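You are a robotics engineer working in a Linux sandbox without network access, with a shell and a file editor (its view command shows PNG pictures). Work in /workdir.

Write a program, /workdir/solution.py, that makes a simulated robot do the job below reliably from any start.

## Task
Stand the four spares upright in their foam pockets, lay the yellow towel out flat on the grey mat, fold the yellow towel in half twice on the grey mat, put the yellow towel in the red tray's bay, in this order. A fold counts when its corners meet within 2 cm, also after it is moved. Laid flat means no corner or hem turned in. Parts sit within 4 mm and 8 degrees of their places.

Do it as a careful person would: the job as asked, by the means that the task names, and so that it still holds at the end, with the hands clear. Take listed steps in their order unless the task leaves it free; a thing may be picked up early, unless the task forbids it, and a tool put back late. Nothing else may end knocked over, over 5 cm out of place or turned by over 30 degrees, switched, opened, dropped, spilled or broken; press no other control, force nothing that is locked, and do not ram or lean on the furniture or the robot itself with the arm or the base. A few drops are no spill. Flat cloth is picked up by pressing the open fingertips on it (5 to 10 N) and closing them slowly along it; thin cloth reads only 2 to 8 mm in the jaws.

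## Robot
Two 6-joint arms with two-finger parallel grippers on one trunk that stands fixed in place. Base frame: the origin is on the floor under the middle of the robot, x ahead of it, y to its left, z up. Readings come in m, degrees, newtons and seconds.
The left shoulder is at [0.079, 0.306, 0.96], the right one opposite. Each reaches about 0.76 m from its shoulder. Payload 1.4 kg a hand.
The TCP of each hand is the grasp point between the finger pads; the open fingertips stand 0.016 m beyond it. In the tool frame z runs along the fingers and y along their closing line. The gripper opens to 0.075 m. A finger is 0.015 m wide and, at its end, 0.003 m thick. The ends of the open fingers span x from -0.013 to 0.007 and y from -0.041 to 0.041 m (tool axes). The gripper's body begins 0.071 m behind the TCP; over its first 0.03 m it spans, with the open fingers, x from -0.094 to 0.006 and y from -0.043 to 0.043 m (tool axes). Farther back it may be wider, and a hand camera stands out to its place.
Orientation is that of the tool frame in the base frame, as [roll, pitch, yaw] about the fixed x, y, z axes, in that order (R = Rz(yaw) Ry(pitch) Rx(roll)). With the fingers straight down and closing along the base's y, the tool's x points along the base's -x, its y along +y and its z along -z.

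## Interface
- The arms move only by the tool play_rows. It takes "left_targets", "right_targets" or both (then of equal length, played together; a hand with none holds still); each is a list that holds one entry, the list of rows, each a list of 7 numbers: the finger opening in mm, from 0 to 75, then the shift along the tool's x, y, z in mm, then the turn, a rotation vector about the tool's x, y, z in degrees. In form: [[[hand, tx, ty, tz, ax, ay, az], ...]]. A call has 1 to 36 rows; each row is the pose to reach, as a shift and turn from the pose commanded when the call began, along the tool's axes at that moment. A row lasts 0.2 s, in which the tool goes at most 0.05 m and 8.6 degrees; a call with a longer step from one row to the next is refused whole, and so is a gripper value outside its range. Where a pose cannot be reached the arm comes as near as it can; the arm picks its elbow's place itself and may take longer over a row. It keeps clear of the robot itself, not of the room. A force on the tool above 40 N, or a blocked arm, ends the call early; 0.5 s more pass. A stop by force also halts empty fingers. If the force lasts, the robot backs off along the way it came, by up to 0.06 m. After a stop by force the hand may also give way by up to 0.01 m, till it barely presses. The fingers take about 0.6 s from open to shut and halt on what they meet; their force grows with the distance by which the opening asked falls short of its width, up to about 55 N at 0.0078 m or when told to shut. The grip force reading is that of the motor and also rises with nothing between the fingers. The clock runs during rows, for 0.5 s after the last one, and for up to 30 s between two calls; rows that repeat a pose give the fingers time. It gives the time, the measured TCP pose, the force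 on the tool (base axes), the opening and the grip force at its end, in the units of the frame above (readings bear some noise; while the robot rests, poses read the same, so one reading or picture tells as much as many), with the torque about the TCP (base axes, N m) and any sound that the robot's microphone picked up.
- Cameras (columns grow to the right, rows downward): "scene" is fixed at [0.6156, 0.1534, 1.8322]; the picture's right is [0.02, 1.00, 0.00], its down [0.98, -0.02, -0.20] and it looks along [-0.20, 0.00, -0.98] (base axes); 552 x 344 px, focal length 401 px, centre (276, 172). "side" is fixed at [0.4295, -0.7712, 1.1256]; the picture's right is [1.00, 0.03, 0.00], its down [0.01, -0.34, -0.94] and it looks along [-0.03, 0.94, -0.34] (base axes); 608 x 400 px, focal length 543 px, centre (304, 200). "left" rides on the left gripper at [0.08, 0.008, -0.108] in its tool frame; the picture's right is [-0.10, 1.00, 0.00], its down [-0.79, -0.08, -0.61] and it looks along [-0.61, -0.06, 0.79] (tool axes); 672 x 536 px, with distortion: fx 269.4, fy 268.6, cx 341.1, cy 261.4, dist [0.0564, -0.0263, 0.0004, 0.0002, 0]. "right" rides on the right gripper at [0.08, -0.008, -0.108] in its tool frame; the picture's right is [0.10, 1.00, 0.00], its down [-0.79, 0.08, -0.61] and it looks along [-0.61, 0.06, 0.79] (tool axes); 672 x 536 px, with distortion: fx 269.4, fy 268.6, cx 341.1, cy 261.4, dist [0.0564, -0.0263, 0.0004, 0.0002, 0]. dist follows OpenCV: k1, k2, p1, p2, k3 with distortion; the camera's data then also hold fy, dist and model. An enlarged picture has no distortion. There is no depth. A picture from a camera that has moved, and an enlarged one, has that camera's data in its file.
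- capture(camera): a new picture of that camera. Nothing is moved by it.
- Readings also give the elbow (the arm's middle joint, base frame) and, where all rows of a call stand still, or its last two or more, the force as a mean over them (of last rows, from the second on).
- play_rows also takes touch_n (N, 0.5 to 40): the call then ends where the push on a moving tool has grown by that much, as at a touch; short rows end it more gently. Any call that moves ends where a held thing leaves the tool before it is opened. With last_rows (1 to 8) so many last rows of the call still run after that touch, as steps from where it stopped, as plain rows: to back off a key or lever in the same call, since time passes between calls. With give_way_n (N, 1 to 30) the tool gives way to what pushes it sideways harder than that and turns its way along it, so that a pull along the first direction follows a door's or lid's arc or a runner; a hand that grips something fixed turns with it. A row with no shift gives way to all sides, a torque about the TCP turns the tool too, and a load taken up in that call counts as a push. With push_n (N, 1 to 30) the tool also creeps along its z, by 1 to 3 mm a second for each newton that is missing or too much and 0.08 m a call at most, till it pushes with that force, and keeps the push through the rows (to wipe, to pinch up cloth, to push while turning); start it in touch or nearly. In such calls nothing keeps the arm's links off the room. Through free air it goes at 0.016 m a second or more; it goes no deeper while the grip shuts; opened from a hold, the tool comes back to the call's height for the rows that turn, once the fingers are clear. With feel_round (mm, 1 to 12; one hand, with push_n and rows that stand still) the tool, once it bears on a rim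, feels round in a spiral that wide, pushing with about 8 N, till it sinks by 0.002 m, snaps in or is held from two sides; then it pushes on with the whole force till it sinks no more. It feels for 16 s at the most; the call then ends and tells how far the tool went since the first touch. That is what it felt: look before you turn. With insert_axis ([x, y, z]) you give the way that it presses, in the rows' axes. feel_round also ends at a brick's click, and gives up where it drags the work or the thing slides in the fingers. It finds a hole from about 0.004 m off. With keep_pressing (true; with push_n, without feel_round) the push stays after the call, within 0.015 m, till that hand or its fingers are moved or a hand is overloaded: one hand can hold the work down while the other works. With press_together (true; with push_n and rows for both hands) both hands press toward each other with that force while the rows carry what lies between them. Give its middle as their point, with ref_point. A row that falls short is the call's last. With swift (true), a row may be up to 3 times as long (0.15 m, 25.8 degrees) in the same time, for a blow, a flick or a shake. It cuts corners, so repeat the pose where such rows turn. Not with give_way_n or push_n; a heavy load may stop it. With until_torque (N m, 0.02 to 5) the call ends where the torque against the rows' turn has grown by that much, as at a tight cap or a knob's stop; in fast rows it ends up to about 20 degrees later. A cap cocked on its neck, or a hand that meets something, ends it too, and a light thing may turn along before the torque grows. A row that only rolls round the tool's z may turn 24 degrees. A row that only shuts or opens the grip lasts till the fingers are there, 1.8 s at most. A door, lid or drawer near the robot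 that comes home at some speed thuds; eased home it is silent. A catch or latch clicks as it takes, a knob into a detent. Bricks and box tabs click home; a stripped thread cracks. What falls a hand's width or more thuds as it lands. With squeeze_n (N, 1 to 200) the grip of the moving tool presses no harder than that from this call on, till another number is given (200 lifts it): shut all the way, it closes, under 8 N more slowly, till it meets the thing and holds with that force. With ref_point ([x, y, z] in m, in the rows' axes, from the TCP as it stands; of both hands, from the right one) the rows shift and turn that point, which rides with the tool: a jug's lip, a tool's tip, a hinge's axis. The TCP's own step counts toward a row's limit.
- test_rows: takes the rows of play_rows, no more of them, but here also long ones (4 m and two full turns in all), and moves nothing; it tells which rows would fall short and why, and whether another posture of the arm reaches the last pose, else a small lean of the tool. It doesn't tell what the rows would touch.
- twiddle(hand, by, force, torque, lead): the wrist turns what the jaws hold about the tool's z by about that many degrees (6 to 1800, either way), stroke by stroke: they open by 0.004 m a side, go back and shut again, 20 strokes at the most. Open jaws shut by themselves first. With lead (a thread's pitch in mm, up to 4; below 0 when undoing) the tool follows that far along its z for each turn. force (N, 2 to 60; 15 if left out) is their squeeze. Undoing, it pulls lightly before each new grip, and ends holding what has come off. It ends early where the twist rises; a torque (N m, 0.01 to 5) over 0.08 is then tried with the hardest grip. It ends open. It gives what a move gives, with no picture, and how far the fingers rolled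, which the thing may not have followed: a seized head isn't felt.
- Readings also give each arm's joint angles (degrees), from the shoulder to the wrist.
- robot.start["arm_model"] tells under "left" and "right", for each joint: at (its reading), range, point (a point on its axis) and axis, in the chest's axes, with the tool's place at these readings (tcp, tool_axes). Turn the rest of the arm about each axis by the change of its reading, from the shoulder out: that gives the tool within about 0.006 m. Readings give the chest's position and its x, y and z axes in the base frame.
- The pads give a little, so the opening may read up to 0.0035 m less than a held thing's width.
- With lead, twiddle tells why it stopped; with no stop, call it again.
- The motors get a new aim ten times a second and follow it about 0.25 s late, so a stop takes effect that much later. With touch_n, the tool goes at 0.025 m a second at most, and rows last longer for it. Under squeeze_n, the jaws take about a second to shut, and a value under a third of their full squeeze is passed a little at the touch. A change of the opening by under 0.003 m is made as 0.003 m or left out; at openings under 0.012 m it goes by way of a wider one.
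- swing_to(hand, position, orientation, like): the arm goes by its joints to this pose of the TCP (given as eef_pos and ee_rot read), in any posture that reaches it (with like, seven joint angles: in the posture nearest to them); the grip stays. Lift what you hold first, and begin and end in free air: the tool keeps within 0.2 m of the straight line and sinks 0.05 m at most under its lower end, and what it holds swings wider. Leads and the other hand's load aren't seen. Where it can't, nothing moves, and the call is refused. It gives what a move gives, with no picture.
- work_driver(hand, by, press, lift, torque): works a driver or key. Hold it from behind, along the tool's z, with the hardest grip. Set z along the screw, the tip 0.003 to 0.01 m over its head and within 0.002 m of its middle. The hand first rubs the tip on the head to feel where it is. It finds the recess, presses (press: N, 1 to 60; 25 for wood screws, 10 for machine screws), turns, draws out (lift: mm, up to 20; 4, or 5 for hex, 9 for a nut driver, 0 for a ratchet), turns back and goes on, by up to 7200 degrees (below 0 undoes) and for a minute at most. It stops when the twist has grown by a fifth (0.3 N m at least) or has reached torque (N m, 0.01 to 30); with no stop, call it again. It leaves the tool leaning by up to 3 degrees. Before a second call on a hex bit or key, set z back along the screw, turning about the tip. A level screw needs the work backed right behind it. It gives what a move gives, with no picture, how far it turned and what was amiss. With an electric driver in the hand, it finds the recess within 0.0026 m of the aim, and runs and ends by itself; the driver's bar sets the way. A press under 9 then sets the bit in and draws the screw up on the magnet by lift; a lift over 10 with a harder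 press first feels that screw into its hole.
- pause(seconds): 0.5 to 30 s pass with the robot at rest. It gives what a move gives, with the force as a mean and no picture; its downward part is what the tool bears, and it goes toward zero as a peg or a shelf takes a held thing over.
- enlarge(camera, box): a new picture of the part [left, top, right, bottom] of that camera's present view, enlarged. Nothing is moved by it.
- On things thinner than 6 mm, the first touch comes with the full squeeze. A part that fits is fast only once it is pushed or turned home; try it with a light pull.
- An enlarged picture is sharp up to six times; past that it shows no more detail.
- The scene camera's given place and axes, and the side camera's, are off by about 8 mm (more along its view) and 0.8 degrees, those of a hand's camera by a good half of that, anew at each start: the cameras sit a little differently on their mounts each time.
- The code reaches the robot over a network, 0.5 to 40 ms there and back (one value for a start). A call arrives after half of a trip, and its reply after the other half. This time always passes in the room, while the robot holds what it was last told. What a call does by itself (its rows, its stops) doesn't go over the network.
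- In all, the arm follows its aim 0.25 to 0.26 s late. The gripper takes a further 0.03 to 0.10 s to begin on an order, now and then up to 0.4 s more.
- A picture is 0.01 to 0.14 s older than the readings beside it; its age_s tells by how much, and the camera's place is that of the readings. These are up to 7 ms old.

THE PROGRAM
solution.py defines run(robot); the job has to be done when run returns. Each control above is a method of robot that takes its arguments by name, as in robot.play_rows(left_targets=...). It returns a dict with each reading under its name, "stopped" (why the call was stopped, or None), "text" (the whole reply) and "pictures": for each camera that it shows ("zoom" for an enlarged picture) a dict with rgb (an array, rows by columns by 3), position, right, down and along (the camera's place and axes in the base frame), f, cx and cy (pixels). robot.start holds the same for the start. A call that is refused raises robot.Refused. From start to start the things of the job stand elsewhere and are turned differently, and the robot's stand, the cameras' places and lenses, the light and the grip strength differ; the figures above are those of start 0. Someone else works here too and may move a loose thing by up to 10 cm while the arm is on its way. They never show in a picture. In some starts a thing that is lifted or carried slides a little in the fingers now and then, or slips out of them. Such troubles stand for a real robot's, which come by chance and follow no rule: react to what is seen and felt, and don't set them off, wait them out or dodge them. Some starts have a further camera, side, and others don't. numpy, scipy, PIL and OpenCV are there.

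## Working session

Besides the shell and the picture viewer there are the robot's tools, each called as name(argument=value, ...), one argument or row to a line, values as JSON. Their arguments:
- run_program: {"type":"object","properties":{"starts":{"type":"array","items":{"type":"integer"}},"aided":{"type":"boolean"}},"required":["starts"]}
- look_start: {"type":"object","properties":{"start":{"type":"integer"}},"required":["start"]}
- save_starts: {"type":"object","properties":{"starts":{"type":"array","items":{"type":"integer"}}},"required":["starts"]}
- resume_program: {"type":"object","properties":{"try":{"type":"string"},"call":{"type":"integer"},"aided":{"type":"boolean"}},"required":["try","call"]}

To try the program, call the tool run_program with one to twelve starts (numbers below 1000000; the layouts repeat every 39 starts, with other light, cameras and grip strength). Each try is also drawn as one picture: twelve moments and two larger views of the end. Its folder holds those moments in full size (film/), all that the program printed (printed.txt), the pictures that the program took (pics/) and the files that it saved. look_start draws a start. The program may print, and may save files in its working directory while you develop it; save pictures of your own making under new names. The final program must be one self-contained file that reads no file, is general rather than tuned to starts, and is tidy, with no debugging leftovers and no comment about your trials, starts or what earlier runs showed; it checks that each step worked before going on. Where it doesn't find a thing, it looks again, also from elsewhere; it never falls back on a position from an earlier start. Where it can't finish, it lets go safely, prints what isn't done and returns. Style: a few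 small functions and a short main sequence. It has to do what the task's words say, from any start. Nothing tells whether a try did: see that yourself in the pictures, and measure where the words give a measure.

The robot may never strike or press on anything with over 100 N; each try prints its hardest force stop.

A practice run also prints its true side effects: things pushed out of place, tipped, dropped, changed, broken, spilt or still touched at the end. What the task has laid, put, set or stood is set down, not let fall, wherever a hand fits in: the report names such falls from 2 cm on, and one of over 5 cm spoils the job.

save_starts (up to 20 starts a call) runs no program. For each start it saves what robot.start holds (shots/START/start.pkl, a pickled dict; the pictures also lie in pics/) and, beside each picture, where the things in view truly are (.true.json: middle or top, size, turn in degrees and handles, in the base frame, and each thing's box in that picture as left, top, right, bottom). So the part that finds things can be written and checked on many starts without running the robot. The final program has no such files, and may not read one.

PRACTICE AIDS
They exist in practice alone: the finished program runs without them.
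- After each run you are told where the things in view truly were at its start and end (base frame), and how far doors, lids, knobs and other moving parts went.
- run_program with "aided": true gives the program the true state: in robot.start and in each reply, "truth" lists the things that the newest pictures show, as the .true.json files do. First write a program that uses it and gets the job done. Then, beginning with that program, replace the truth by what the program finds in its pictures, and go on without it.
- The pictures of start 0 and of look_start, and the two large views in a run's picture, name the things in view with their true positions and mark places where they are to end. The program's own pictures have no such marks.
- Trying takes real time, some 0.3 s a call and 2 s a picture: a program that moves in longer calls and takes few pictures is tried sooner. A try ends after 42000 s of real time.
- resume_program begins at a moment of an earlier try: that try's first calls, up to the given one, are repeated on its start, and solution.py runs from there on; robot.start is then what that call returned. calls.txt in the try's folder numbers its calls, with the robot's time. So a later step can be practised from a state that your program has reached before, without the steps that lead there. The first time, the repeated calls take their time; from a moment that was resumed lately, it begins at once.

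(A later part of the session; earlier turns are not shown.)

```bash
cd /workdir; cat src/a_base.py src/b_sight.py src/c_arm.py
```

```text
"""Stands four spares in their foam pockets, then spreads, folds and stows the yellow towel."""
import contextlib
import copy
import functools
import itertools

import cv2
import numpy as np
from scipy import ndimage
from scipy.optimize import lsq_linear
from scipy.spatial.transform import Rotation
import pickle, time  #dbg
LOG = []  #dbg
def note(*words):  #dbg
    if not LOG: LOG.append(open('log.txt', 'a', buffering=1)); np.set_printoptions(precision=4, suppress=True, linewidth=220)  #dbg
    print(*words, file=LOG[0])  #dbg

HANDS = ("left", "right")
SIDE, OTHER = {"left": 1, "right": -1}, {"left": "right", "right": "left"}
X, Y, Z = np.eye(3)

# Sizes in metres.
TABLE, TABLE_SIZE, TABLE_SHIFT = 0.735, (0.58, 1.2), 0.05
MAT_SIZE = (0.45, 0.70)
TRAY_SIZE, TRAY_RIM = (0.36, 0.23), TABLE + 0.030
BAY_SIZE, BAY_SHIFT, BAY_FLOOR = (0.27, 0.224), 0.042, TABLE + 0.004
FOAM_SIZE, FOAM_SHIFT, FOAM_TOP, POCKET_FLOOR = (0.084, 0.224), -0.135, TABLE + 0.020, TABLE + 0.006
BOARD_SIZE, BOARD_TOP = (0.32, 0.13), TABLE + 0.009
DECK_SIZE, DECK_TOP, TRAVEL = (0.35, 0.88), 0.865, 0.91
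FINGERTIP = 0.016


class Trouble(Exception):
    """A step could not be done."""


# ---------------------------------------------------------------- geometry

def norm(v):
    return float(np.linalg.norm(v))


def first(items):
    return items[0]


def unit(v):
    return np.asarray(v, float) / max(norm(v), 1e-9)


def turn(vector):
    return cv2.Rodrigues(np.asarray(vector, float))[0]


def angle_of(R):
    return Rotation.from_matrix(R).as_rotvec()


def aligned(a, b):
    """The least turn that brings direction a to direction b."""
    return turn(unit(np.cross(a, b)) * np.arctan2(norm(np.cross(a, b)), a @ b))


def heading(yaw):
    return np.array([np.cos(yaw), np.sin(yaw), 0.0])


def bearing(v):
    return float(np.arctan2(v[1], v[0]))


def at_height(p, z):
    return np.array([p[0], p[1], z], float)


def tilt(axis):
    return float(np.arccos(np.clip(axis[2], -1, 1)))


def compose(a, b):
    """Pose b, which is given in the frame of pose a, in the base frame."""
    return a[0] + a[1] @ b[0], a[1] @ b[1]


def inverse(pose):
    return -pose[1].T @ pose[0], pose[1].T


def placed(pose, points):
    return pose[0] + points @ pose[1].T


def raised(pose, height):
    return pose[0] + height * Z, pose[1]


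def shifted(pose, change, pivot):
    """A pose moved by change[:3] and turned about the pivot by change[3:]."""
    Q = turn(change[3:])
    return pivot + change[:3] + Q @ (pose[0] - pivot), Q @ pose[1]


def hand_down(closing, pitch=0.0):
    """The tool with its fingers down and closing along a level line, pitched about that line."""
    y = unit(at_height(closing, 0))
    return turn(-y * pitch) @ np.c_[np.cross(y, -Z), y, -Z]


class Rect:
    """A level rectangle; its first axis points along yaw."""

    def __init__(self, centre, yaw, size):
        self.centre, self.yaw, self.size = np.array(centre, float), yaw, np.array(size, float)
        self.axes = turn(Z * yaw)
        self.pose = self.centre, self.axes

    def point(self, a, b, up=0.0):
        return self.centre + self.axes @ [a, b, up]

    def local(self, points):
        return (np.asarray(points) - self.centre) @ self.axes

    def outside(self, points):
        """How far points lie beyond the outline; negative inside."""
        return (np.abs(self.local(points)[..., :2]) - self.size / 2).max(-1)

    def corners(self):
        return np.array([self.point(*self.size * signs / 2) for signs in ((-1, -1), (1, -1), (1, 1), (-1, 1))])


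# ---------------------------------------------------------------- pictures

GREY, DARK, WHITE, WOOD, RED, PALE, YELLOW, AMBER, GREEN, NAVY, BLUE, UNSEEN = (1 << i for i in range(12))
DULL, ANY = GREY | DARK | WHITE, UNSEEN - 1


class View:
    """A picture with its camera, and a colour class for each pixel."""

    def __init__(self, picture, pose=None):
        self.picture, self.rgb = picture, picture["rgb"].astype(np.float32)
        self.pose = pose or self.stated_pose(picture)
        self.focal = np.array([picture["f"], picture.get("fy", picture["f"])])
        self.middle = np.array([picture["cx"], picture["cy"]]) - 0.5
        self.dist = np.array(picture.get("dist", np.zeros(5)), float)
        self.limit = np.array(self.rgb.shape[1::-1]) - 1

    @staticmethod
    def stated_pose(picture):
        u, _, v = np.linalg.svd(np.c_[picture["right"], picture["down"], picture["along"]])
        return np.array(picture["position"], float), u @ v

    def project(self, points, pose=None):
        eye, R = pose or self.pose
        P = (np.asarray(points, float) - eye) @ R
        flat = np.clip(P[..., :2] / np.maximum(P[..., 2:], 1e-6), -3, 3)
        x, y = flat[..., 0], flat[..., 1]
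        r = np.minimum(x * x + y * y, 2.8)
        k1, k2, p1, p2, _ = self.dist
        g = 1 + k1 * r + k2 * r * r
        bent = [x * g + 2 * p1 * x * y + p2 * (r + 2 * x * x), y * g + p1 * (r + 2 * y * y) + 2 * p2 * x * y]
        return np.stack(bent, -1) * self.focal + self.middle

    def rays(self, pixels):
        K = np.array([[self.focal[0], 0, self.middle[0]], [0, self.focal[1], self.middle[1]], [0, 0, 1]])
        flat = cv2.undistortPoints(np.asarray(pixels, float).reshape(-1, 1, 2), K, self.dist).reshape(-1, 2)
        return np.c_[flat, np.ones(len(flat))] @ self.pose[1].T

    def on_level(self, pixels, z):
        rays = self.rays(pixels)
        return self.pose[0] + rays * ((z - self.pose[0][2]) / rays[:, 2])[:, None]

    def holds(self, pixels, margin=0):
        return ((pixels >= margin) & (pixels <= self.limit - margin)).all(-1)

    def sample(self, image, pixels):
        at = np.asarray(pixels, np.float32)
        grid = at.reshape(-1, at.shape[-2], 2)
        values = cv2.remap(image, grid[..., 0], grid[..., 1], cv2.INTER_LINEAR, borderMode=cv2.BORDER_REPLICATE)
        return values.reshape(at.shape[:-1] + image.shape[2:])

    def classes_at(self, pixels):
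        i = np.clip(np.rint(pixels), 0, self.limit).astype(int)
        return np.where(self.holds(pixels), self.classes[i[..., 1], i[..., 0]], UNSEEN)

    def tones(self):
        light = np.log(cv2.GaussianBlur(self.rgb, (0, 0), 0.8) + 4)
        return np.dstack([light[..., 0] - light[..., 1], light[..., 2] - light[..., 1], light[..., 1]])

    def find_grey(self, centre, size):
        """The tone of the mat, which is sought in a square round the centre."""
        pixels = self.project(level_grid(centre, (size, size), 0.016).reshape(-1, 3))
        seen = self.sample(self.tones(), pixels)[self.holds(pixels)]
        seen = seen[(np.abs(seen[:, 0] + 0.06) < 0.15) & (seen[:, 1] > -0.08) & (seen[:, 1] < 0.4)]
        if len(seen) < 10:
            raise Trouble("the mat is not in view")
        return np.median(seen[seen[:, 2] > np.percentile(seen[:, 2], 90) - 0.45], 0)

    def classify(self, grey):
        """Sorts the pixels by their colour relative to that of the mat."""
        self.grey, self.tone = grey, self.tones() - np.float32(grey)
        red, blue, bright = self.tone.transpose(2, 0, 1)
        rules = {RED: (red > 0.5) & (blue > -0.5) & (bright + red > -1.2), YELLOW: (blue < -0.6) & (red > 0.05),
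                 AMBER: (blue < -0.47) & (red > 0.25), GREEN: (red < -0.45) & (blue < -0.25),
                 BLUE: (blue > 0.3) & (blue + 0.55 * red > 0.21) | (blue > 0.42),
                 NAVY: (blue > 0.18) & (red < -0.13), DARK: bright < -0.8, PALE: (red < -0.06) & (blue < -0.05),
                 WOOD: (blue < -0.19) & (red > 0.04), WHITE: (blue < 0.25 * (bright - 0.3).clip(-0.2)) & (red < 0.14)}
        self.classes = np.select(list(rules.values()), list(rules), GREY).astype(np.int16)
        return self

    def edge_offsets(self, pixels, normals, inner, outer, reach):
        """How far along each normal the picture changes from the inner colours to the outer ones.

        Where these are the same, it has to get brighter."""
        steps = np.arange(-reach - 4, reach + 5)
        probes = pixels[:, None] + steps[None, :, None] * normals[:, None]
        classes, colours = self.classes_at(probes), self.sample(self.rgb, probes)
        before, after = classes & inner[:, None] > 0, classes & outer[:, None] > 0
        slope = np.zeros(classes.shape)
        slope[:, 1:-1] = np.linalg.norm(colours[:, 2:] - colours[:, :-2], axis=2)
        score = slope / (1 + (steps / (0.7 * reach + 1)) ** 2)
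        score[:, 4:-4] *= before[:, 1:-7] & before[:, 2:-6] & after[:, 6:-2] & after[:, 7:-1]
        score[:, 1:-1] *= (inner != outer)[:, None] | (colours[:, 2:, 1] > colours[:, :-2, 1])
        rows, peak = np.arange(len(pixels)), score[:, 4:-4].argmax(1) + 4
        a, b, c = (slope[rows, peak + k] for k in (-1, 0, 1))
        return steps[peak] + np.clip(0.5 * (a - c) / np.minimum(a - 2 * b + c, -1e-3), -1, 1), score[rows, peak] > 3


def level_grid(centre, size, step):
    a, b = (np.arange(-s / 2, s / 2 + 1e-6, step) for s in size)
    return centre + np.stack(np.meshgrid(a, b, [0], indexing="ij"), -1)[:, :, 0]


def outline(rect, inner, outer, eye=None, heights=(TABLE,) * 4, step=0.008):
    """Edge samples of a rectangle: rows of point, step to the next, inner and outer colours.

    With an eye, the sides that face it are taken at these heights."""
    rows, corners = [], rect.corners()
    for a, b, height in zip(corners, np.roll(corners, -1, 0), heights):
        points = np.linspace(a, b, round(norm(b - a) / step + 0.1))[1:-1]
        if eye is not None and (eye - a) @ np.cross(b - a, Z) > 0:
            points[:, 2] = height
        rows.append(np.c_[points, np.tile([*(points[1] - points[0]), inner, outer], (len(points), 1))])
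    return np.vstack(rows)


def tray_edges(tray, eye, step=0.008):
    foam = Rect(at_height(tray.point(FOAM_SHIFT, 0), FOAM_TOP), tray.yaw, FOAM_SIZE)
    return np.vstack([outline(tray, RED, DULL | WOOD, eye, step=step),
                      outline(foam, DULL, RED, eye, (TRAY_RIM, BAY_FLOOR, TRAY_RIM, TRAY_RIM), step)])


def fit_edges(view, model, prior, reaches):
    """Finds the parameters with which model(parameters), a camera pose and edge samples, fits the view.

    Returns them with their covariance and the indices of the samples that agree."""
    x, stiffness = np.zeros(len(prior)), np.linalg.inv(prior)
    for reach in reaches:
        pose, edges = model(x)
        pixels = view.project(edges[:, :3], pose)
        along = view.project(edges[:, :3] + 0.1 * edges[:, 3:6], pose) - pixels
        normals = along[:, ::-1] * [-1, 1] / np.linalg.norm(along, axis=1, keepdims=True).clip(1e-9)
        offsets, found = view.edge_offsets(pixels, normals, *edges[:, 6:].T.astype(int), reach)
        nudged = (model(x + d) for d in np.eye(len(x)) * 1e-6)
        moves = [((view.project(e[:, :3], p) - pixels) * normals).sum(1) / 1e-6 for p, e in nudged]
        misfit, J, step = -offsets[found], np.transpose(moves)[found], np.zeros(len(x))
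        for share in (0.5, 0.35, 0.25, 0.18, 0.18):
            error, scale = misfit + J @ step, max(0.6, reach * share)
            weight = 1 / (2 * scale * (1 + (error / scale) ** 2)) ** 2
            H = J.T @ (J * weight[:, None]) + stiffness
            step -= np.linalg.solve(H, J.T @ (weight * error) + stiffness @ (x + step))
        x = x + step
    return x, np.linalg.inv(H), np.flatnonzero(found)[np.abs(misfit + J @ step) < 0.4 * reach]


def spread(*sigmas):
    return np.diag(np.hstack(sigmas).astype(float) ** 2)


def find_rect(view, size, z, own, around):
    """The rectangle of this size, in front of the robot, that best holds its own colours within the others."""
    step, rim = 0.005, 7
    centre = np.array([0.45, 0.1, z])
    cells = np.rint(np.array(size) / step).astype(int)
    best = -np.inf, None
    for yaw in np.radians(np.arange(-87, 91, 3)):
        grid = centre + level_grid(np.zeros(3), (1.4, 1.4), step) @ turn(Z * yaw).T
        classes = view.classes_at(view.project(grid))
        score = ((classes & own > 0).astype(np.float32) - (classes & around > 0)) * (grid[..., 0] > 0.17)
        inside, ringed = (cv2.boxFilter(score, -1, tuple((cells + k)[::-1].tolist()), normalize=False,
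                                        borderType=cv2.BORDER_CONSTANT) for k in (0, 2 * rim))
        total = inside - (ringed - inside).clip(0) - 0.7 * (ringed - inside).clip(max=0)
        peak = np.unravel_index(total.argmax(), total.shape)
        if total[peak] > best[0]:
            best = total[peak], Rect(grid[peak], yaw, size)
    return best[1]


class Bench:
    """Where the mat, the tray and the board lie, and where the scene camera truly is."""

    def __init__(self, picture):
        view = View(picture)
        view.classify(view.find_grey([0.45, 0.1, TABLE], 0.5))
        self.mat = find_rect(view, MAT_SIZE, TABLE, GREY, WOOD)
        self.grey = view.classify(view.find_grey(self.mat.centre, 0.42)).grey
        self.eye = view.pose
        self.find_loose(view)
        self.refine(view, camera=1.0)

    def follow(self, view):
        """Finds the tray and the board anew if a scene view no longer shows them where they were."""
        strange = [np.mean(view.classes_at(view.project(placed(rect.pose, level_grid(0 * Z, rect.size, 0.01))))
                           & (WOOD | GREY) > 0) for rect in (self.bay, self.board)]
        if strange[0] > 0.1 or strange[1] > 0.15:
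            note("MOVED", strange)  #dbg
            self.find_loose(view)
        self.refine(view, camera=0.01)

    def find_loose(self, view):
        self.tray = find_rect(view, TRAY_SIZE, TRAY_RIM, RED, GREY | WOOD)
        self.board = find_rect(view, BOARD_SIZE, BOARD_TOP, PALE, GREY | WOOD)

    @property
    def foam(self):
        return Rect(at_height(self.tray.point(FOAM_SHIFT, 0), FOAM_TOP), self.tray.yaw, FOAM_SIZE)

    @property
    def bay(self):
        return Rect(at_height(self.tray.point(BAY_SHIFT, 0), BAY_FLOOR), self.tray.yaw, BAY_SIZE)

    def edges(self, eye, rects=None):
        mat, tray, board = rects or (self.mat, self.tray, self.board)
        return np.vstack([outline(mat, DULL, WOOD), outline(board, PALE | WHITE, GREY | DARK | WOOD),
                          tray_edges(tray, eye)])

    def refine(self, view, camera):
        def guess(x):
            rects = [Rect(r.centre + [a, b, 0], r.yaw + c, r.size)
                     for r, (a, b, c) in zip((self.mat, self.tray, self.board), x[6:].reshape(3, 3))]
            return shifted(self.eye, x[:6], self.eye[0]), rects

        def model(x):
            pose, rects = guess(x)
            return pose, self.edges(self.eye[0], rects)

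        prior = spread([0.01 * camera] * 3, [0.014 * camera] * 3, [0.02, 0.02, 0.05] * 3)
        self.eye, (self.mat, self.tray, self.board) = guess(fit_edges(view, model, prior, (12, 8, 5, 3, 3))[0])


# ---------------------------------------------------------------- arms

JOINTS = [0, 1, 3, 4, 5, 6]
BACKLASH = np.radians([0.22, 0.0, 0.0, 0.2, 0.0, 0.47])
SLACK = np.radians([0.3, 1.32, 0.95, 0.8, 0.5, 0.5]) + BACKLASH  # how far a joint trails its command
< truncated lines 356-447 >
...      lag = np.clip(lag + 12 * (q - before), low, high)
            self.strain = self.true.pose(q)[1][:3].T @ force / STIFFNESS
            told = np.clip(q + lag + self.strain + self.sag, *(self.stated.range + [[0.01], [-0.01]]))
            poses.append(self.stated.pose(told)[0])
        self.lag, self.play = lag, BACKLASH * np.clip(lag / SLACK, -1, 1)
        return poses

    def row(self, pose, opening):
        (p0, R0), (p, R) = self.command, pose
        shift = R0.T @ (p - p0 - FINGERTIP * (R - R0)[:, 2])
        return np.r_[opening * 1000, shift * 1000, np.degrees(angle_of(R0.T @ R))].tolist()

    def camera(self, picture):
        """The camera's believed pose, and how it depends on the errors."""
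        (eye, axes), (p, R) = View.stated_pose(picture), self.reading
        mount = R.T @ (eye - p), R.T @ axes
        mount = shifted(mount, self.error[12:], mount[0])
        (p, R), J = self.true.pose(self.q)
        eye = p + R @ mount[0]
        slopes = np.c_[lever(eye - p) @ J, lever(eye - self.base), np.kron(np.eye(2), R)]
        return (eye, R @ mount[1]), slopes

    def finger_offset(self, pictures):
        """How far from their stated place, in tool axes, the pictures show the ends of the open fingers."""
        view, (p, R) = View(pictures[-1]), self.reading
        light = cv2.GaussianBlur(np.float32([picture["rgb"] for picture in pictures]).max((0, 3)), (0, 0), 0.5)
        ends = np.array([p + R @ [0.007, side * (self.width / 2 + 0.0015), 0] for side in (-1, 1)])
        patch, found = np.stack(np.meshgrid(np.arange(-30, 30, 0.25), np.arange(-26, 36, 0.25)), -1), []
        for pixel in view.project(ends):
            values = view.sample(light, pixel + patch)
            blobs = ndimage.label(values < np.percentile(values, [4, 50]).mean())[0]
            rows, columns = np.nonzero(blobs == np.bincount(blobs[-1], blobs[-1] > 0).argmax())
            found.append(pixel + [patch[0, columns[rows < rows.min() + 6], 0].mean(), patch[rows.min(), 0, 1]])
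        a, b = view.rays(found)
        depths = np.linalg.lstsq(np.c_[-a, b], ends[1] - ends[0], rcond=None)[0]
        return R.T @ (view.pose[0] + np.c_[a, b] @ depths / 2 - ends.mean(0))

    def learn_fingers(self, offset):
        slopes = np.c_[np.zeros((3, 12)), -lever(np.array([-0.075, 0, 0.124]))[:3]]
        left_over = spread([0.0006] * 3)
        self.learn(slopes, slopes @ self.doubt @ slopes.T + left_over, offset - slopes @ self.error, left_over)

    def learn(self, slopes, prior, change, left_over):
        """Kalman update from a fit that began with this prior and ended at change with left_over doubt."""
        gain = self.doubt @ slopes.T @ np.linalg.inv(prior)
        self.error = self.error + gain @ change
        self.doubt = self.doubt - gain @ (prior - left_over) @ gain.T
        self.true = Chain(self.start, self.hand, self.error[:12])
        self.pose = self.true.pose(self.q)[0]


def lever(arm):
    """How a small shift and turn about a pivot move a point at this distance from it."""
    return np.block([[np.eye(3), np.cross(np.eye(3), arm).T], [np.zeros((3, 3)), np.eye(3)]])


def between(a, b, share):
    return a[0] + (b[0] - a[0]) * share, a[1] @ turn(angle_of(a[1].T @ b[1]) * share)


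def around(base, a, b, share):
    """A point on the way from a to b, which is straight except where it would pass close to the base."""
    p = a + (b - a) * share
    out, least = at_height(p - base, 0), min(0.22, norm((a - base)[:2]), norm((b - base)[:2]))
    return p + unit(out) * max(0.0, least - norm(out))


def rows_needed(a, b):
    return max(norm(b[0] - a[0]) / 0.046, norm(angle_of(a[1].T @ b[1])) / 0.146)


class Rig:
    """The robot: moves both arms in the frame of the bench, and takes located pictures."""

    def __init__(self, robot):
        self.robot, self.t = robot, 0.0
        self.arm = {hand: Arm(robot.start, hand) for hand in HANDS}
        self.scene = robot.start["pictures"]["scene"]
        self.bench, self.terrain, self.spares, self.missed = None, None, make_spares(), []

    def call(self, control, **arguments):
        reply = getattr(self.robot, control)(**arguments)
        if "left_eef_pos" in reply:
            for arm in self.arm.values():
                arm.read(reply)
                if reply.get("stopped"):
                    arm.command, arm.strain = arm.reading, np.zeros(6)
        self.last = reply  #dbg
        self.t = reply.get("t", self.t)
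        if "truth" in reply: self.truth = {**getattr(self, "truth", {}), **{t["name"]: t for t in reply["truth"]}}  #dbg
        return reply

    def play(self, paths, openings=None, forces=None, **options):
        """Follows joint paths of equal length."""
        count = len(next(iter(paths.values())))
        plans, rows = {}, {hand: [] for hand in paths}
        for hand, path in paths.items():
            arm = self.arm[hand]
            push = np.broadcast_to((forces or {}).get(hand, 0.0), (count, 3))
            plans[hand] = [arm.command] + arm.commands(path, push)
            arm.aim = arm.true.pose(path[-1])[0]
        for i in range(count):
            parts = int(max(rows_needed(*plan[i:i + 2]) for plan in plans.values())) + 1
            for hand, plan in plans.items():
                opening = openings[hand][i] if openings else self.arm[hand].opening
                rows[hand] += [(between(*plan[i:i + 2], (k + 1) / parts), opening) for k in range(parts)]
        while rows[hand]:
            turned = [max(norm(self.arm[h].row(*rows[h][k])[4:]) for h in rows) for k in range(len(rows[hand]))]
            length = min(36, np.argmax(np.r_[turned, 180] > 165))
            self.send({h: r[:length] for h, r in rows.items()}, **options)
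            rows = {h: r[length:] for h, r in rows.items()}
        for hand in paths: a = self.arm[hand]; note(f"   t={self.t} {hand} p={a.pose[0]} e={np.round((a.pose[0] - a.aim[0]) * 1000, 1)} r={np.degrees(angle_of(a.pose[1] @ a.aim[1].T)).round(1)} tilt={np.degrees(tilt(-a.pose[1][:, 2])):.0f} F={a.force} w={a.width} g={a.squeeze} dq={np.degrees(a.q - paths[hand][-1]).round(1)}")  #dbg

    def send(self, rows, **options):
        """Plays one call of poses with openings, and makes sure that it ran to its end."""
        targets = {hand + "_targets": [[self.arm[hand].row(*row) for row in rows[hand]]] for hand in rows}
        reply = self.call("play_rows", **targets, **options)
        short = any("out of reach" in key for key in reply)
        for hand, (*_, (pose, opening)) in rows.items():
            self.arm[hand].opening = opening
            if short:
                self.regain(hand)
            elif not reply["stopped"]:
                self.arm[hand].command = pose
        if short or reply["stopped"]:
            note("SHORT" if short else "STOP", self.t, reply["stopped"], [v for k, v in reply.items() if "out of reach" in k])  #dbg
            raise Trouble("a move was stopped" if reply["stopped"] else "an arm cannot go there")

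    def regain(self, hand):
        """Commands a hand to where it is, since a call that fell short leaves its last command unknown."""
        arm = self.arm[hand]
        p, R = arm.command = raised(arm.reading, 0.004)
        arm.strain, angles = np.zeros(6), Rotation.from_matrix(R).as_euler("xyz", degrees=True)
        with contextlib.suppress(self.robot.Refused):
            self.call("swing_to", hand=hand, position=(p - FINGERTIP * R[:, 2]).tolist(), orientation=angles.tolist(),
                      like=arm.angles)

    def move(self, ways, step=0.04, swing=False, opening=None, **options):
        """Takes each hand through its poses: along straight lines, or round its base with swing."""
        ways = {hand: way if isinstance(way, list) else [way] for hand, way in ways.items()}
        paths = {hand: [self.arm[hand].q] for hand in ways}
        legs = list(zip(*ways.values()))
        for goals in legs:
            ends = {}
            for hand, goal in zip(ways, goals):
                chain = self.arm[hand].true
                ends[hand] = [(q, chain.pose(q)[0]) for q in (paths[hand][-1], chain.solve(goal))]
            length = max(max(norm(b[0] - a[0]) / step, np.abs(q1 - q0).max() / 0.14)
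                         for (q0, a), (q1, b) in ends.values())
            shares = np.linspace(0, 1, int(length) + 2)[1:]
            if goals is legs[-1] and length * step > 0.012:
                shares = np.r_[shares[:-1], 1 - shares[0] * np.array([0.4, 0.12, 0])]
            for hand, ((q0, a), (q1, b)) in ends.items():
                chain = self.arm[hand].true
                for share in shares:
                    q, p = q0 + (q1 - q0) * share, a[0] + (b[0] - a[0]) * share
                    if swing:
                        p = around(self.arm[hand].base, a[0], b[0], share)
                    paths[hand].append(chain.solve((p, chain.pose(q)[0][1]), q, chain.safe))
        for hand in ways if opening is not None else ():
            self.arm[hand].opening = opening
        self.play({hand: path[1:] for hand, path in paths.items()}, **options)

    def travel(self, goals, height=TRAVEL, **options):
        """Goes up to a safe height, across, and down to the goals."""
        ways = {}
        for hand, (p, R) in goals.items():
            here, turned = self.arm[hand].pose
            ways[hand] = [(at_height(here, max(here[2], height)), turned), (at_height(p, max(p[2], height)), R), (p, R)]
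        legs = [k for k in range(3) if k == 1 or any(
            norm(way[k][0] - (way[1][0] if k else self.arm[hand].pose[0])) > 0.005 for hand, way in ways.items())]
        self.move({hand: [way[k] for k in legs] for hand, way in ways.items()}, 0.045, swing=True, **options)

    def settle(self, goals, tolerance=0.0015, tries=2):
        """Repeats the move until the hands have got there."""
        for _ in range(tries):
            off = {hand: goal for hand, goal in goals.items() if norm(self.arm[hand].pose[0] - goal[0]) > tolerance}
            if not off:
                return
            self.move(off)

    def lift(self, hands, height, **options):
        self.move({h: (self.arm[h].pose[0] + height * Z, self.arm[h].aim[1]) for h in hands}, **options)

    def grip(self, hands, opening, **options):
        targets = {hand + "_targets": [[[opening * 1000] + [0.0] * 6]] for hand in hands}
        self.call("play_rows", **targets, **options)
        for hand in hands:
            self.arm[hand].opening = opening
        note("   grip", self.t, [(self.arm[h].width, self.arm[h].squeeze) for h in hands], self.last["stopped"])  #dbg

    def park(self, hands=HANDS):
        """Swings the hands aside, out of the scene camera's view of the bench."""
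        ways = {}
        for hand in hands:
            out = heading({"left": 1.33, "right": -0.26}[hand])
            goal = at_height(self.arm[hand].base + 0.22 * out, 0.98)
            if norm(self.arm[hand].pose[0] - goal) > 0.02:
                ways[hand] = goal, hand_down(np.cross(Z, out))
        if ways:
            self.travel(ways)

    def look(self, hand):
        """A picture from a hand, located on the bench by its edges; this also corrects the arm's model."""
        arm = self.arm[hand]
        picture = self.call("capture", camera=hand)["pictures"][hand]
        drift = min(1.0, np.abs(arm.q - arm.q_seen).max() / 0.5)
        arm.doubt, arm.q_seen = arm.doubt + drift * spread([0.004] * 6, [0.001] * 3, [0] * 9), arm.q
        pose, slopes = arm.camera(picture)
        prior = slopes @ arm.doubt @ slopes.T + spread([0.0005] * 3, [0.002] * 3)
        view, edges = View(picture, pose), self.bench.edges(pose[0])
        arm.grey = view.classify(view.find_grey(self.bench.mat.centre, 0.42) if arm.grey is None else arm.grey).grey
        reaches = (48, 32, 20, 12, 6, 3) if np.trace(prior[3:, 3:]) > 0.03 ** 2 else (16, 10, 6, 3)
        change, left_over, agreeing = fit_edges(view, lambda x: (shifted(pose, x, pose[0]), edges), prior, reaches)
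        before = arm.pose  #dbg
        if len(agreeing) >= 20:
            arm.learn(slopes, prior, change, left_over)
            view.pose = shifted(pose, change, pose[0])
        note("   look", hand, len(agreeing), "d", ((arm.pose[0] - before[0]) * 1000).round(1), np.degrees(change[3:]).round(1), "sd", (np.sqrt(np.diag(left_over))[:3] * 1000).round(1))  #dbg
        self.keep(picture, view, hand)  #dbg
        return view

    def get_bearings(self):
        """Finds the bench, and from above it where each hand and its fingertips truly are."""
        self.park()
        self.bench = Bench(self.call("capture", camera="scene")["pictures"]["scene"])
        pictures = {hand: [] for hand in HANDS}
        for ahead, aside, up, twist in ((-0.1, 0.16, 0.2, 0.3), (-0.05, 0.15, 0.13, -0.3), (-0.08, 0.15, 0.11, 0.1)):
            middle = self.bench.mat.centre + [ahead, -0.03, up]
            self.move({h: (middle + SIDE[h] * aside * Y, hand_down(heading(np.pi / 2 - SIDE[h] * twist)))
                       for h in HANDS}, 0.045, swing=True, opening=0.075)
            for hand in HANDS:
                pictures[hand].append(self.look(hand).picture)
        for hand, arm in self.arm.items():
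            arm.learn_fingers(arm.finger_offset(pictures[hand]))
            note("FINGERS", hand, (arm.finger_offset(pictures[hand]) * 1000).round(1))  #dbg

    def enlarge(self, camera, view, centre, radius):
        """An enlarged picture of what a camera, located by this view, sees around a point."""
        pixels = view.project(centre + radius * np.r_[view.pose[1].T[:2], -view.pose[1].T[:2]])
        box = np.clip([pixels.min(0), pixels.max(0)], 0, view.limit + 1).round().astype(int)
        if (box[1] - box[0]).min() < 10:
            raise Trouble("a place is out of the camera's view")
        picture = self.call("enlarge", camera=camera, box=box.ravel().tolist())["pictures"]["zoom"]
        pose = view.pose[0], view.pose[1] @ View.stated_pose(view.picture)[1].T @ View.stated_pose(picture)[1]
        closer = View(picture, pose).classify(self.bench.grey if camera == "scene" else view.grey)
        self.keep(picture, closer, "zoom" if camera == "scene" else "near")  #dbg
        return closer

    def overview(self, centre, radius):
        return self.enlarge("scene", View(self.scene, self.bench.eye), centre, radius)

    def keep(self, picture, view, tag):  #dbg
        self.kept = getattr(self, "kept", 0) + 1  #dbg
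        pickle.dump(dict(picture=picture, pose=view.pose, grey=view.grey, spares={s.name: s.pose for s in self.spares}, bench=dict(eye=self.bench.eye, **{n: (r.centre, r.yaw, r.size) for n, r in vars(self.bench).items() if isinstance(r, Rect)}), t=self.t, truth=getattr(self, "truth", None), arms={h: dict(pose=a.pose, reading=a.reading, width=a.width, error=a.error) for h, a in self.arm.items()}), open(f"v{self.kept:03d}_{tag}.pkl", "wb"))  #dbg
        note("   view", self.kept, tag)  #dbg
```

```bash
cd /workdir; cat src/h_outline.py src/i_cloth.py
```

```text
# ---------------------------------------------------------------- the towel's outline

TOWEL_SIZE = (0.275, 0.37)
LAYER = 0.003


class Corner:
    """A point of the outline, the two edges that leave it, and how far it is from a crisp right angle."""

    def __init__(self, point, edges, flaw):
        self.point, self.edges, self.flaw = point, edges, flaw
        self.inward = unit(edges[0] + edges[1])


class Outline:
    """The outline of the towel in a view, as points every 2 mm, anticlockwise."""

    def __init__(self, view, height=TABLE + LAYER):
        mask = cv2.morphologyEx((view.classes == YELLOW).astype(np.uint8), cv2.MORPH_OPEN, np.ones((3, 3)))
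        mask = cv2.resize(cv2.GaussianBlur(mask * 255, (0, 0), 0.7), None, fx=3, fy=3)
        contours = cv2.findContours((mask > 128).astype(np.uint8), cv2.RETR_EXTERNAL, cv2.CHAIN_APPROX_NONE)[0]
        if not contours:
            raise Trouble("the towel is not in view")
        pixels = (max(contours, key=cv2.contourArea)[:, 0] - 1) / 3
        ring = ndimage.gaussian_filter1d(view.on_level(pixels, height), 2, axis=0, mode="wrap")
        area = np.cross(ring, np.roll(ring, -1, 0))[:, 2].sum() / 2
        ring, self.area = ring[::int(np.sign(area))], abs(area)
        way = np.r_[0, np.cumsum(np.linalg.norm(np.diff(ring, axis=0), axis=1))]
        self.points = np.transpose([np.interp(np.arange(0, way[-1], 0.002), way, c) for c in ring.T])
        self.view, self.centre = view, self.points.mean(0)

    def corners(self):
        """The outline's jutting points, the crispest first."""
        def edge(sign):
            near, middle, far = (np.roll(self.points, -sign * k, 0) for k in (3, 11, 20))
            along = (far - near) / np.linalg.norm(far - near, axis=1, keepdims=True).clip(1e-6)
            return along, sum(np.abs(np.cross(along, p - near)[:, 2]) for p in (middle, self.points))

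        (ahead, bend_ahead), (behind, bend_behind) = edge(1), edge(-1)
        angle = np.arctan2(np.cross(ahead, behind)[:, 2], (ahead * behind).sum(1)) % (2 * np.pi)
        flaw = np.abs(angle - np.pi / 2) / 0.3 + (bend_ahead + bend_behind) / 0.006
        best = (flaw == ndimage.minimum_filter1d(flaw, 21, mode="wrap")) & (angle < 2.6)
        found = [Corner(self.points[i], (ahead[i], behind[i]), flaw[i]) for i in np.flatnonzero(best)]
        return sorted(found, key=lambda corner: corner.flaw)

    def bulk(self, point):
        """How much of the ground round a point the towel covers."""
        near = level_grid(point, (0.2, 0.2), 0.005)
        near = near[np.linalg.norm(near - point, axis=2) < 0.1]
        return np.mean(self.view.classes_at(self.view.project(near)) == YELLOW)

    def tip(self, outward):
        return self.points[(self.points @ outward).argmax()]

    def nearest(self, point):
        return self.points[np.linalg.norm(self.points - point, axis=1).argmin()]

    def box(self):
        """The smallest rectangle round the outline, with its first axis nearest to x."""
        centre, size, degrees = cv2.minAreaRect(self.points[:, :2].astype(np.float32) * 1000)
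        quarters = round(degrees / 90)
        size = np.roll(size, quarters) / 1000
        return Rect([*np.divide(centre, 1000), self.centre[2]], np.radians(degrees - 90 * quarters), size)

    def exposure(self, corner, edge):
        """How much of the hem that leaves a corner along this edge can be followed in the picture, from 0 to 1."""
        along, aside = np.arange(0.02, 0.2, 0.002), np.arange(-22, 23) * 0.001
        grid = corner.point + along[:, None, None] * edge + aside[None, :, None] * np.cross(Z, edge)
        tone = self.view.sample(self.view.tone, self.view.project(grid))
        shade = ndimage.gaussian_filter(tone[..., 2] + 0.3 * tone[..., 1], (2.5, 0.5))
        line, step = np.abs(shade - ndimage.median_filter(shade, (1, 13))), np.abs(np.gradient(shade, axis=1))
        total = -300 * np.abs(aside)
        for i, evidence in enumerate(np.minimum(np.maximum(line, 2 * step) / 0.07, 1)):
            total = evidence + (np.maximum(total, ndimage.maximum_filter1d(total, 3) - 0.3) if i % 2 else total)
        return total.max() / len(along)


# ---------------------------------------------------------------- taking cloth

INSET = 0.014  # how far from a corner its hem is pinched


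def leaning(R, toward, lean):
    """A hand that is turned so that its fingers point this much more toward a level direction."""
    return turn(np.cross(toward, Z) * lean) @ R


class Pinch:
    """A way to take a hem: one finger on the mat outside it, the other pressing on the cloth, tab beyond it.

    The hand's camera is to point to the side of camera if it can. In a steady pinch the hand follows the
    closing, so that the pressing finger keeps its place; on several layers it also leans over as it closes,
    so that the other finger stays on the mat and gets under them all."""

    def __init__(self, rig, hand, hem, inward, camera=None, layers=1, tab=0.024, steady=False, cost=0.0):
        arm, gap = rig.arm[hand], P["gap"] if steady else 0.011
        self.hand, self.layers, self.tab, self.steady, self.cost = hand, layers, tab, steady, np.inf
        self.inward, self.thickness = unit(at_height(inward, 0)), layers * LAYER + P["loose"] * (layers > 1)
        self.hem, self.scoop = at_height(hem, rig.terrain.at(hem + 0.01 * self.inward)), P["scoop"] * (layers > 1)
        camera, ways = arm.base - self.hem if camera is None else camera, []
        for closing in (self.inward, -self.inward):
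            wrong_side = hand_down(closing)[:, 0] @ camera < 0
            for pitch, lean in itertools.product(np.arange(-5, 6) * 0.14, (0, 0.1, 0.2, -0.1)[:4 - (layers > 1)]):
                price = cost + abs(pitch) + 3 * abs(lean) + wrong_side
                ways.append((price, closing, pitch, lean + np.arctan2(self.thickness, tab + gap)))
        for price, self.closing, self.pitch, self.lean in sorted(ways, key=first):
            self.opening = (tab + gap) / np.cos(self.lean)
            pose = self.pose()
            room = rig.terrain.gaps(placed(pose, hand_points(round(self.opening, 3))), 0.005).min()
            if room > -0.006 and arm.reaches(pose) and arm.reaches((pose[0] + 0.02 * (self.inward + Z), pose[1]), 0.06):
                self.cost = price
                break

    def pose(self, width=1.0):
        """The hand's pose when the fingers have closed to this width."""
        width = np.clip(width, max(0.006, self.thickness), self.opening) if self.steady else self.opening
        lean = max(self.lean, min(np.arcsin(self.thickness / width), self.scoop))
        up = max(np.sin(lean) * width / 2, self.thickness - np.sin(lean) * width / 2) + abs(np.sin(self.pitch)) * 0.008
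        return (self.hem + self.inward * (self.tab - np.cos(lean) * width / 2) + up * Z,
                leaning(hand_down(self.closing, self.pitch), self.inward, lean))

    def check(self, view):
        """Makes sure by the hand's view that the towel is still there; a steady pinch takes its hem from it."""
        steps = np.arange(-0.025, 0.025, 0.0005)
        yellow = view.classes_at(view.project(self.hem + LAYER * Z + np.outer(steps, self.inward))) == YELLOW
        note("   hem", round(steps[yellow.argmax()] * 1000, 1), yellow.mean().round(2))  #dbg
        if not yellow.any() or self.steady and yellow.all():
            raise Trouble("the towel is not where it was seen")
        if self.steady and abs(steps[yellow.argmax()]) < 0.012:
            self.hem = self.hem + steps[yellow.argmax()] * self.inward


def hem_pinch(rig, hand, corner, edge, **options):
    """The pinch of one of a corner's edges, close to the corner."""
    inward = corner.inward - edge * (corner.inward @ edge)
    return Pinch(rig, hand, corner.point + INSET * edge, inward, **options)


def corner_pinch(rig, hand, corner):
    """The easiest way for this hand to take the corner."""
    ways = [Pinch(rig, hand, corner.point, corner.inward, tab=0.03)]
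    if ways[0].cost > 0.3:
        ways += [hem_pinch(rig, hand, corner, edge, cost=0.15) for edge in corner.edges]
    return min(ways, key=lambda pinch: pinch.cost)


def holds_cloth(arm, layers=1):
    return arm.opening == 0 and arm.width > {1: 0.0009, 2: 0.003, 4: 0.0076}[layers]


def check_hold(rig, hands):
    if not all(holds_cloth(rig.arm[hand]) for hand in hands):
        raise Trouble("the towel is not in the fingers")


def close_on_cloth(rig, pinches):
    """Presses the open fingers down and closes them slowly, with a push for the finger that rubs on the mat."""
    steps = int((max(pinch.opening for pinch in pinches) - 0.014) / 0.004) + 1
    press = np.r_[0.5, 0.85, 0.9, 0.9, np.linspace(0.9, 1.1, steps + 4)] * P["press"]
    push = np.r_[0, 0, 0, 0, [P["push"]] * (steps + 4)]
    paths, openings, forces = {}, {}, {}
    for pinch in pinches:
        arm = rig.arm[pinch.hand]
        lower = min(0, (arm.pose[0] - pinch.pose()[0])[2]) - 0.0015
        widths = np.r_[[pinch.opening] * 4, np.linspace(pinch.opening, 0.014, steps + 1), 0, 0, 0]
        paths[pinch.hand] = [arm.true.solve(raised(pinch.pose(w), lower), arm.q, arm.true.safe) for w in widths]
        openings[pinch.hand] = widths
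        forces[pinch.hand] = np.outer(push * (pinch.layers > 1), pinch.inward) - np.outer(press, Z)
    rig.play(paths, openings, forces)
    rig.grip(list(paths), 0.0, squeeze_n=200)


def undo(rig, *pinches):
    """Opens pinches the way they were closed, so that the cloth lies down where it is, and lifts the hands."""
    rig.move({pinch.hand: raised(pinch.pose(0), P["undo"]) for pinch in pinches}, step=0.012)
    if LOOKS: rig.look(pinches[0].hand); glance(rig, "placed")  #dbg
    paths, openings = {}, {}
    for pinch in pinches:
        arm, openings[pinch.hand] = rig.arm[pinch.hand], np.linspace(0.014, pinch.opening + 0.004, 8)
        paths[pinch.hand] = [arm.true.solve(raised(pinch.pose(width), P["undo"]), arm.q, arm.true.safe)
                             for width in openings[pinch.hand]]
    rig.play(paths, openings)
    if LOOKS: rig.look(pinches[0].hand); glance(rig, "opened")  #dbg
    rig.lift(list(paths), 0.055, step=0.02)


def reach_for(rig, pinches):
    """Brings the open fingers down on the hems, and makes sure that nothing holds them up on the way."""
    def above(height):
        return {pinch.hand: raised(pinch.pose(), height) for pinch in pinches}

    for pinch in pinches:
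        rig.arm[pinch.hand].opening = pinch.opening
        note("pinch", pinch.hand, rel(rig, pinch.hem), pinch.inward, round(pinch.cost, 2), pinch.steady, pinch.tab, "pitch", round(np.degrees(pinch.pitch)), "lean", round(np.degrees(pinch.lean)))  #dbg
    rig.travel(above(0.06), squeeze_n=200)
    for pinch in pinches:
        pinch.check(rig.look(pinch.hand))
    for height, step in ((0.016, 0.02), (0.0, 0.007)):
        rig.move(above(height), step)
        rig.settle(above(height), 0.006 if height else 1, 1)
        if any(norm(rig.arm[hand].pose[0] - goal[0]) > 0.012 + (height == 0) * 0.006 for hand, goal in above(height).items()):
            rig.lift(list(above(0)), 0.04)
            raise Trouble("the hand did not get to the towel's hem")


def take(rig, *pinches):
    """Carries out pinches and lifts the cloth a little."""
    if any(pinch.cost == np.inf for pinch in pinches):
        raise Trouble("the towel's hem cannot be reached")
    reach_for(rig, pinches)
    if LOOKS and pinches[0].steady: [rig.look(p.hand) for p in pinches]  #dbg
    try:
        close_on_cloth(rig, pinches)
        if LOOKS and pinches[0].steady: [rig.look(p.hand) for p in pinches]; glance(rig, "closed")  #dbg
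        lifted = {p.hand: (rig.arm[p.hand].pose[0] + 0.03 * Z + 0.012 * p.inward, p.pose(0)[1]) for p in pinches}
        rig.move(lifted, step=0.015)
        note("   held", [(rig.arm[p.hand].width, rig.arm[p.hand].squeeze) for p in pinches])  #dbg
        if not all(holds_cloth(rig.arm[pinch.hand], pinch.layers) for pinch in pinches):
            raise Trouble("the pinch missed the towel or one of its layers")
    except Trouble:
        undo(rig, *pinches)
        raise


def carry(rig, ways, step=0.03):
    rig.move(ways, step)
    check_hold(rig, ways)


def let_go(rig, outward):
    """Opens the hands a little and takes them up and outward, so that the ends that they held lie down."""
    rig.grip(list(outward), max(rig.arm[hand].width for hand in outward) + 0.013)
    ways = {}
    for hand, direction in outward.items():
        p, R = rig.arm[hand].pose[0], rig.arm[hand].aim[1]
        back = unit(Z + max(0.0, direction @ R[:, 2] / R[2, 2]) * direction)
        ways[hand] = [(p + out * direction + up * back, R) for out, up in ((0.008, 0.014), (0.02, 0.035), (0.02, 0.06))]
    rig.move(ways, step=0.015)


def put_down(rig):
    """Lowers whatever part of the towel is still held onto the middle of the mat, and lets go."""
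    holding = [hand for hand in HANDS if holds_cloth(rig.arm[hand])]
    for hand in holding[:1]:
        rig.grip([OTHER[hand]], 0.03)
        rig.park([OTHER[hand]])
        (p, R), middle = rig.arm[hand].pose, work_centre(rig) - 0.03 * X
        rig.move({hand: [(at_height(p, max(p[2], TABLE + 0.3)), R), (middle - 0.08 * SIDE[hand] * Y + 0.42 * Z, R),
                         (middle + 0.12 * SIDE[hand] * Y + 0.025 * Z, R)]})
        let_go(rig, {hand: SIDE[hand] * Y})


def work_centre(rig):
    """Where the towel is to lie: on the mat, between the tray and the board, as near the robot as there is room."""
    bench = rig.bench
    near = max(0.30, bench.mat.corners()[:, 0].min() + 0.02)
    right, left = bench.tray.corners()[:, 1].max(), bench.board.corners()[:, 1].min()
    y = max((right + left) / 2, min(right + 0.055 + TOWEL_SIZE[1] / 2, left - 0.012 - TOWEL_SIZE[1] / 2))
    return np.array([near + TOWEL_SIZE[0] / 2, y, TABLE])


def see_towel(rig, free=HANDS):
    """Parks the free hands and finds the towel's outline, in a view that holds all of it."""
    rig.park(free)
    view = rig.overview(work_centre(rig) - 0.03 * X, 0.27)
    outline = Outline(view) if np.mean(view.classes == YELLOW) > 0.01 else None
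    if not outline or not view.holds(view.project(outline.points), 3).all():
        outline = Outline(rig.overview(Outline(rig.overview(work_centre(rig), 0.55)).box().centre, 0.27))
    report(rig, outline)  #dbg
    return outline
```

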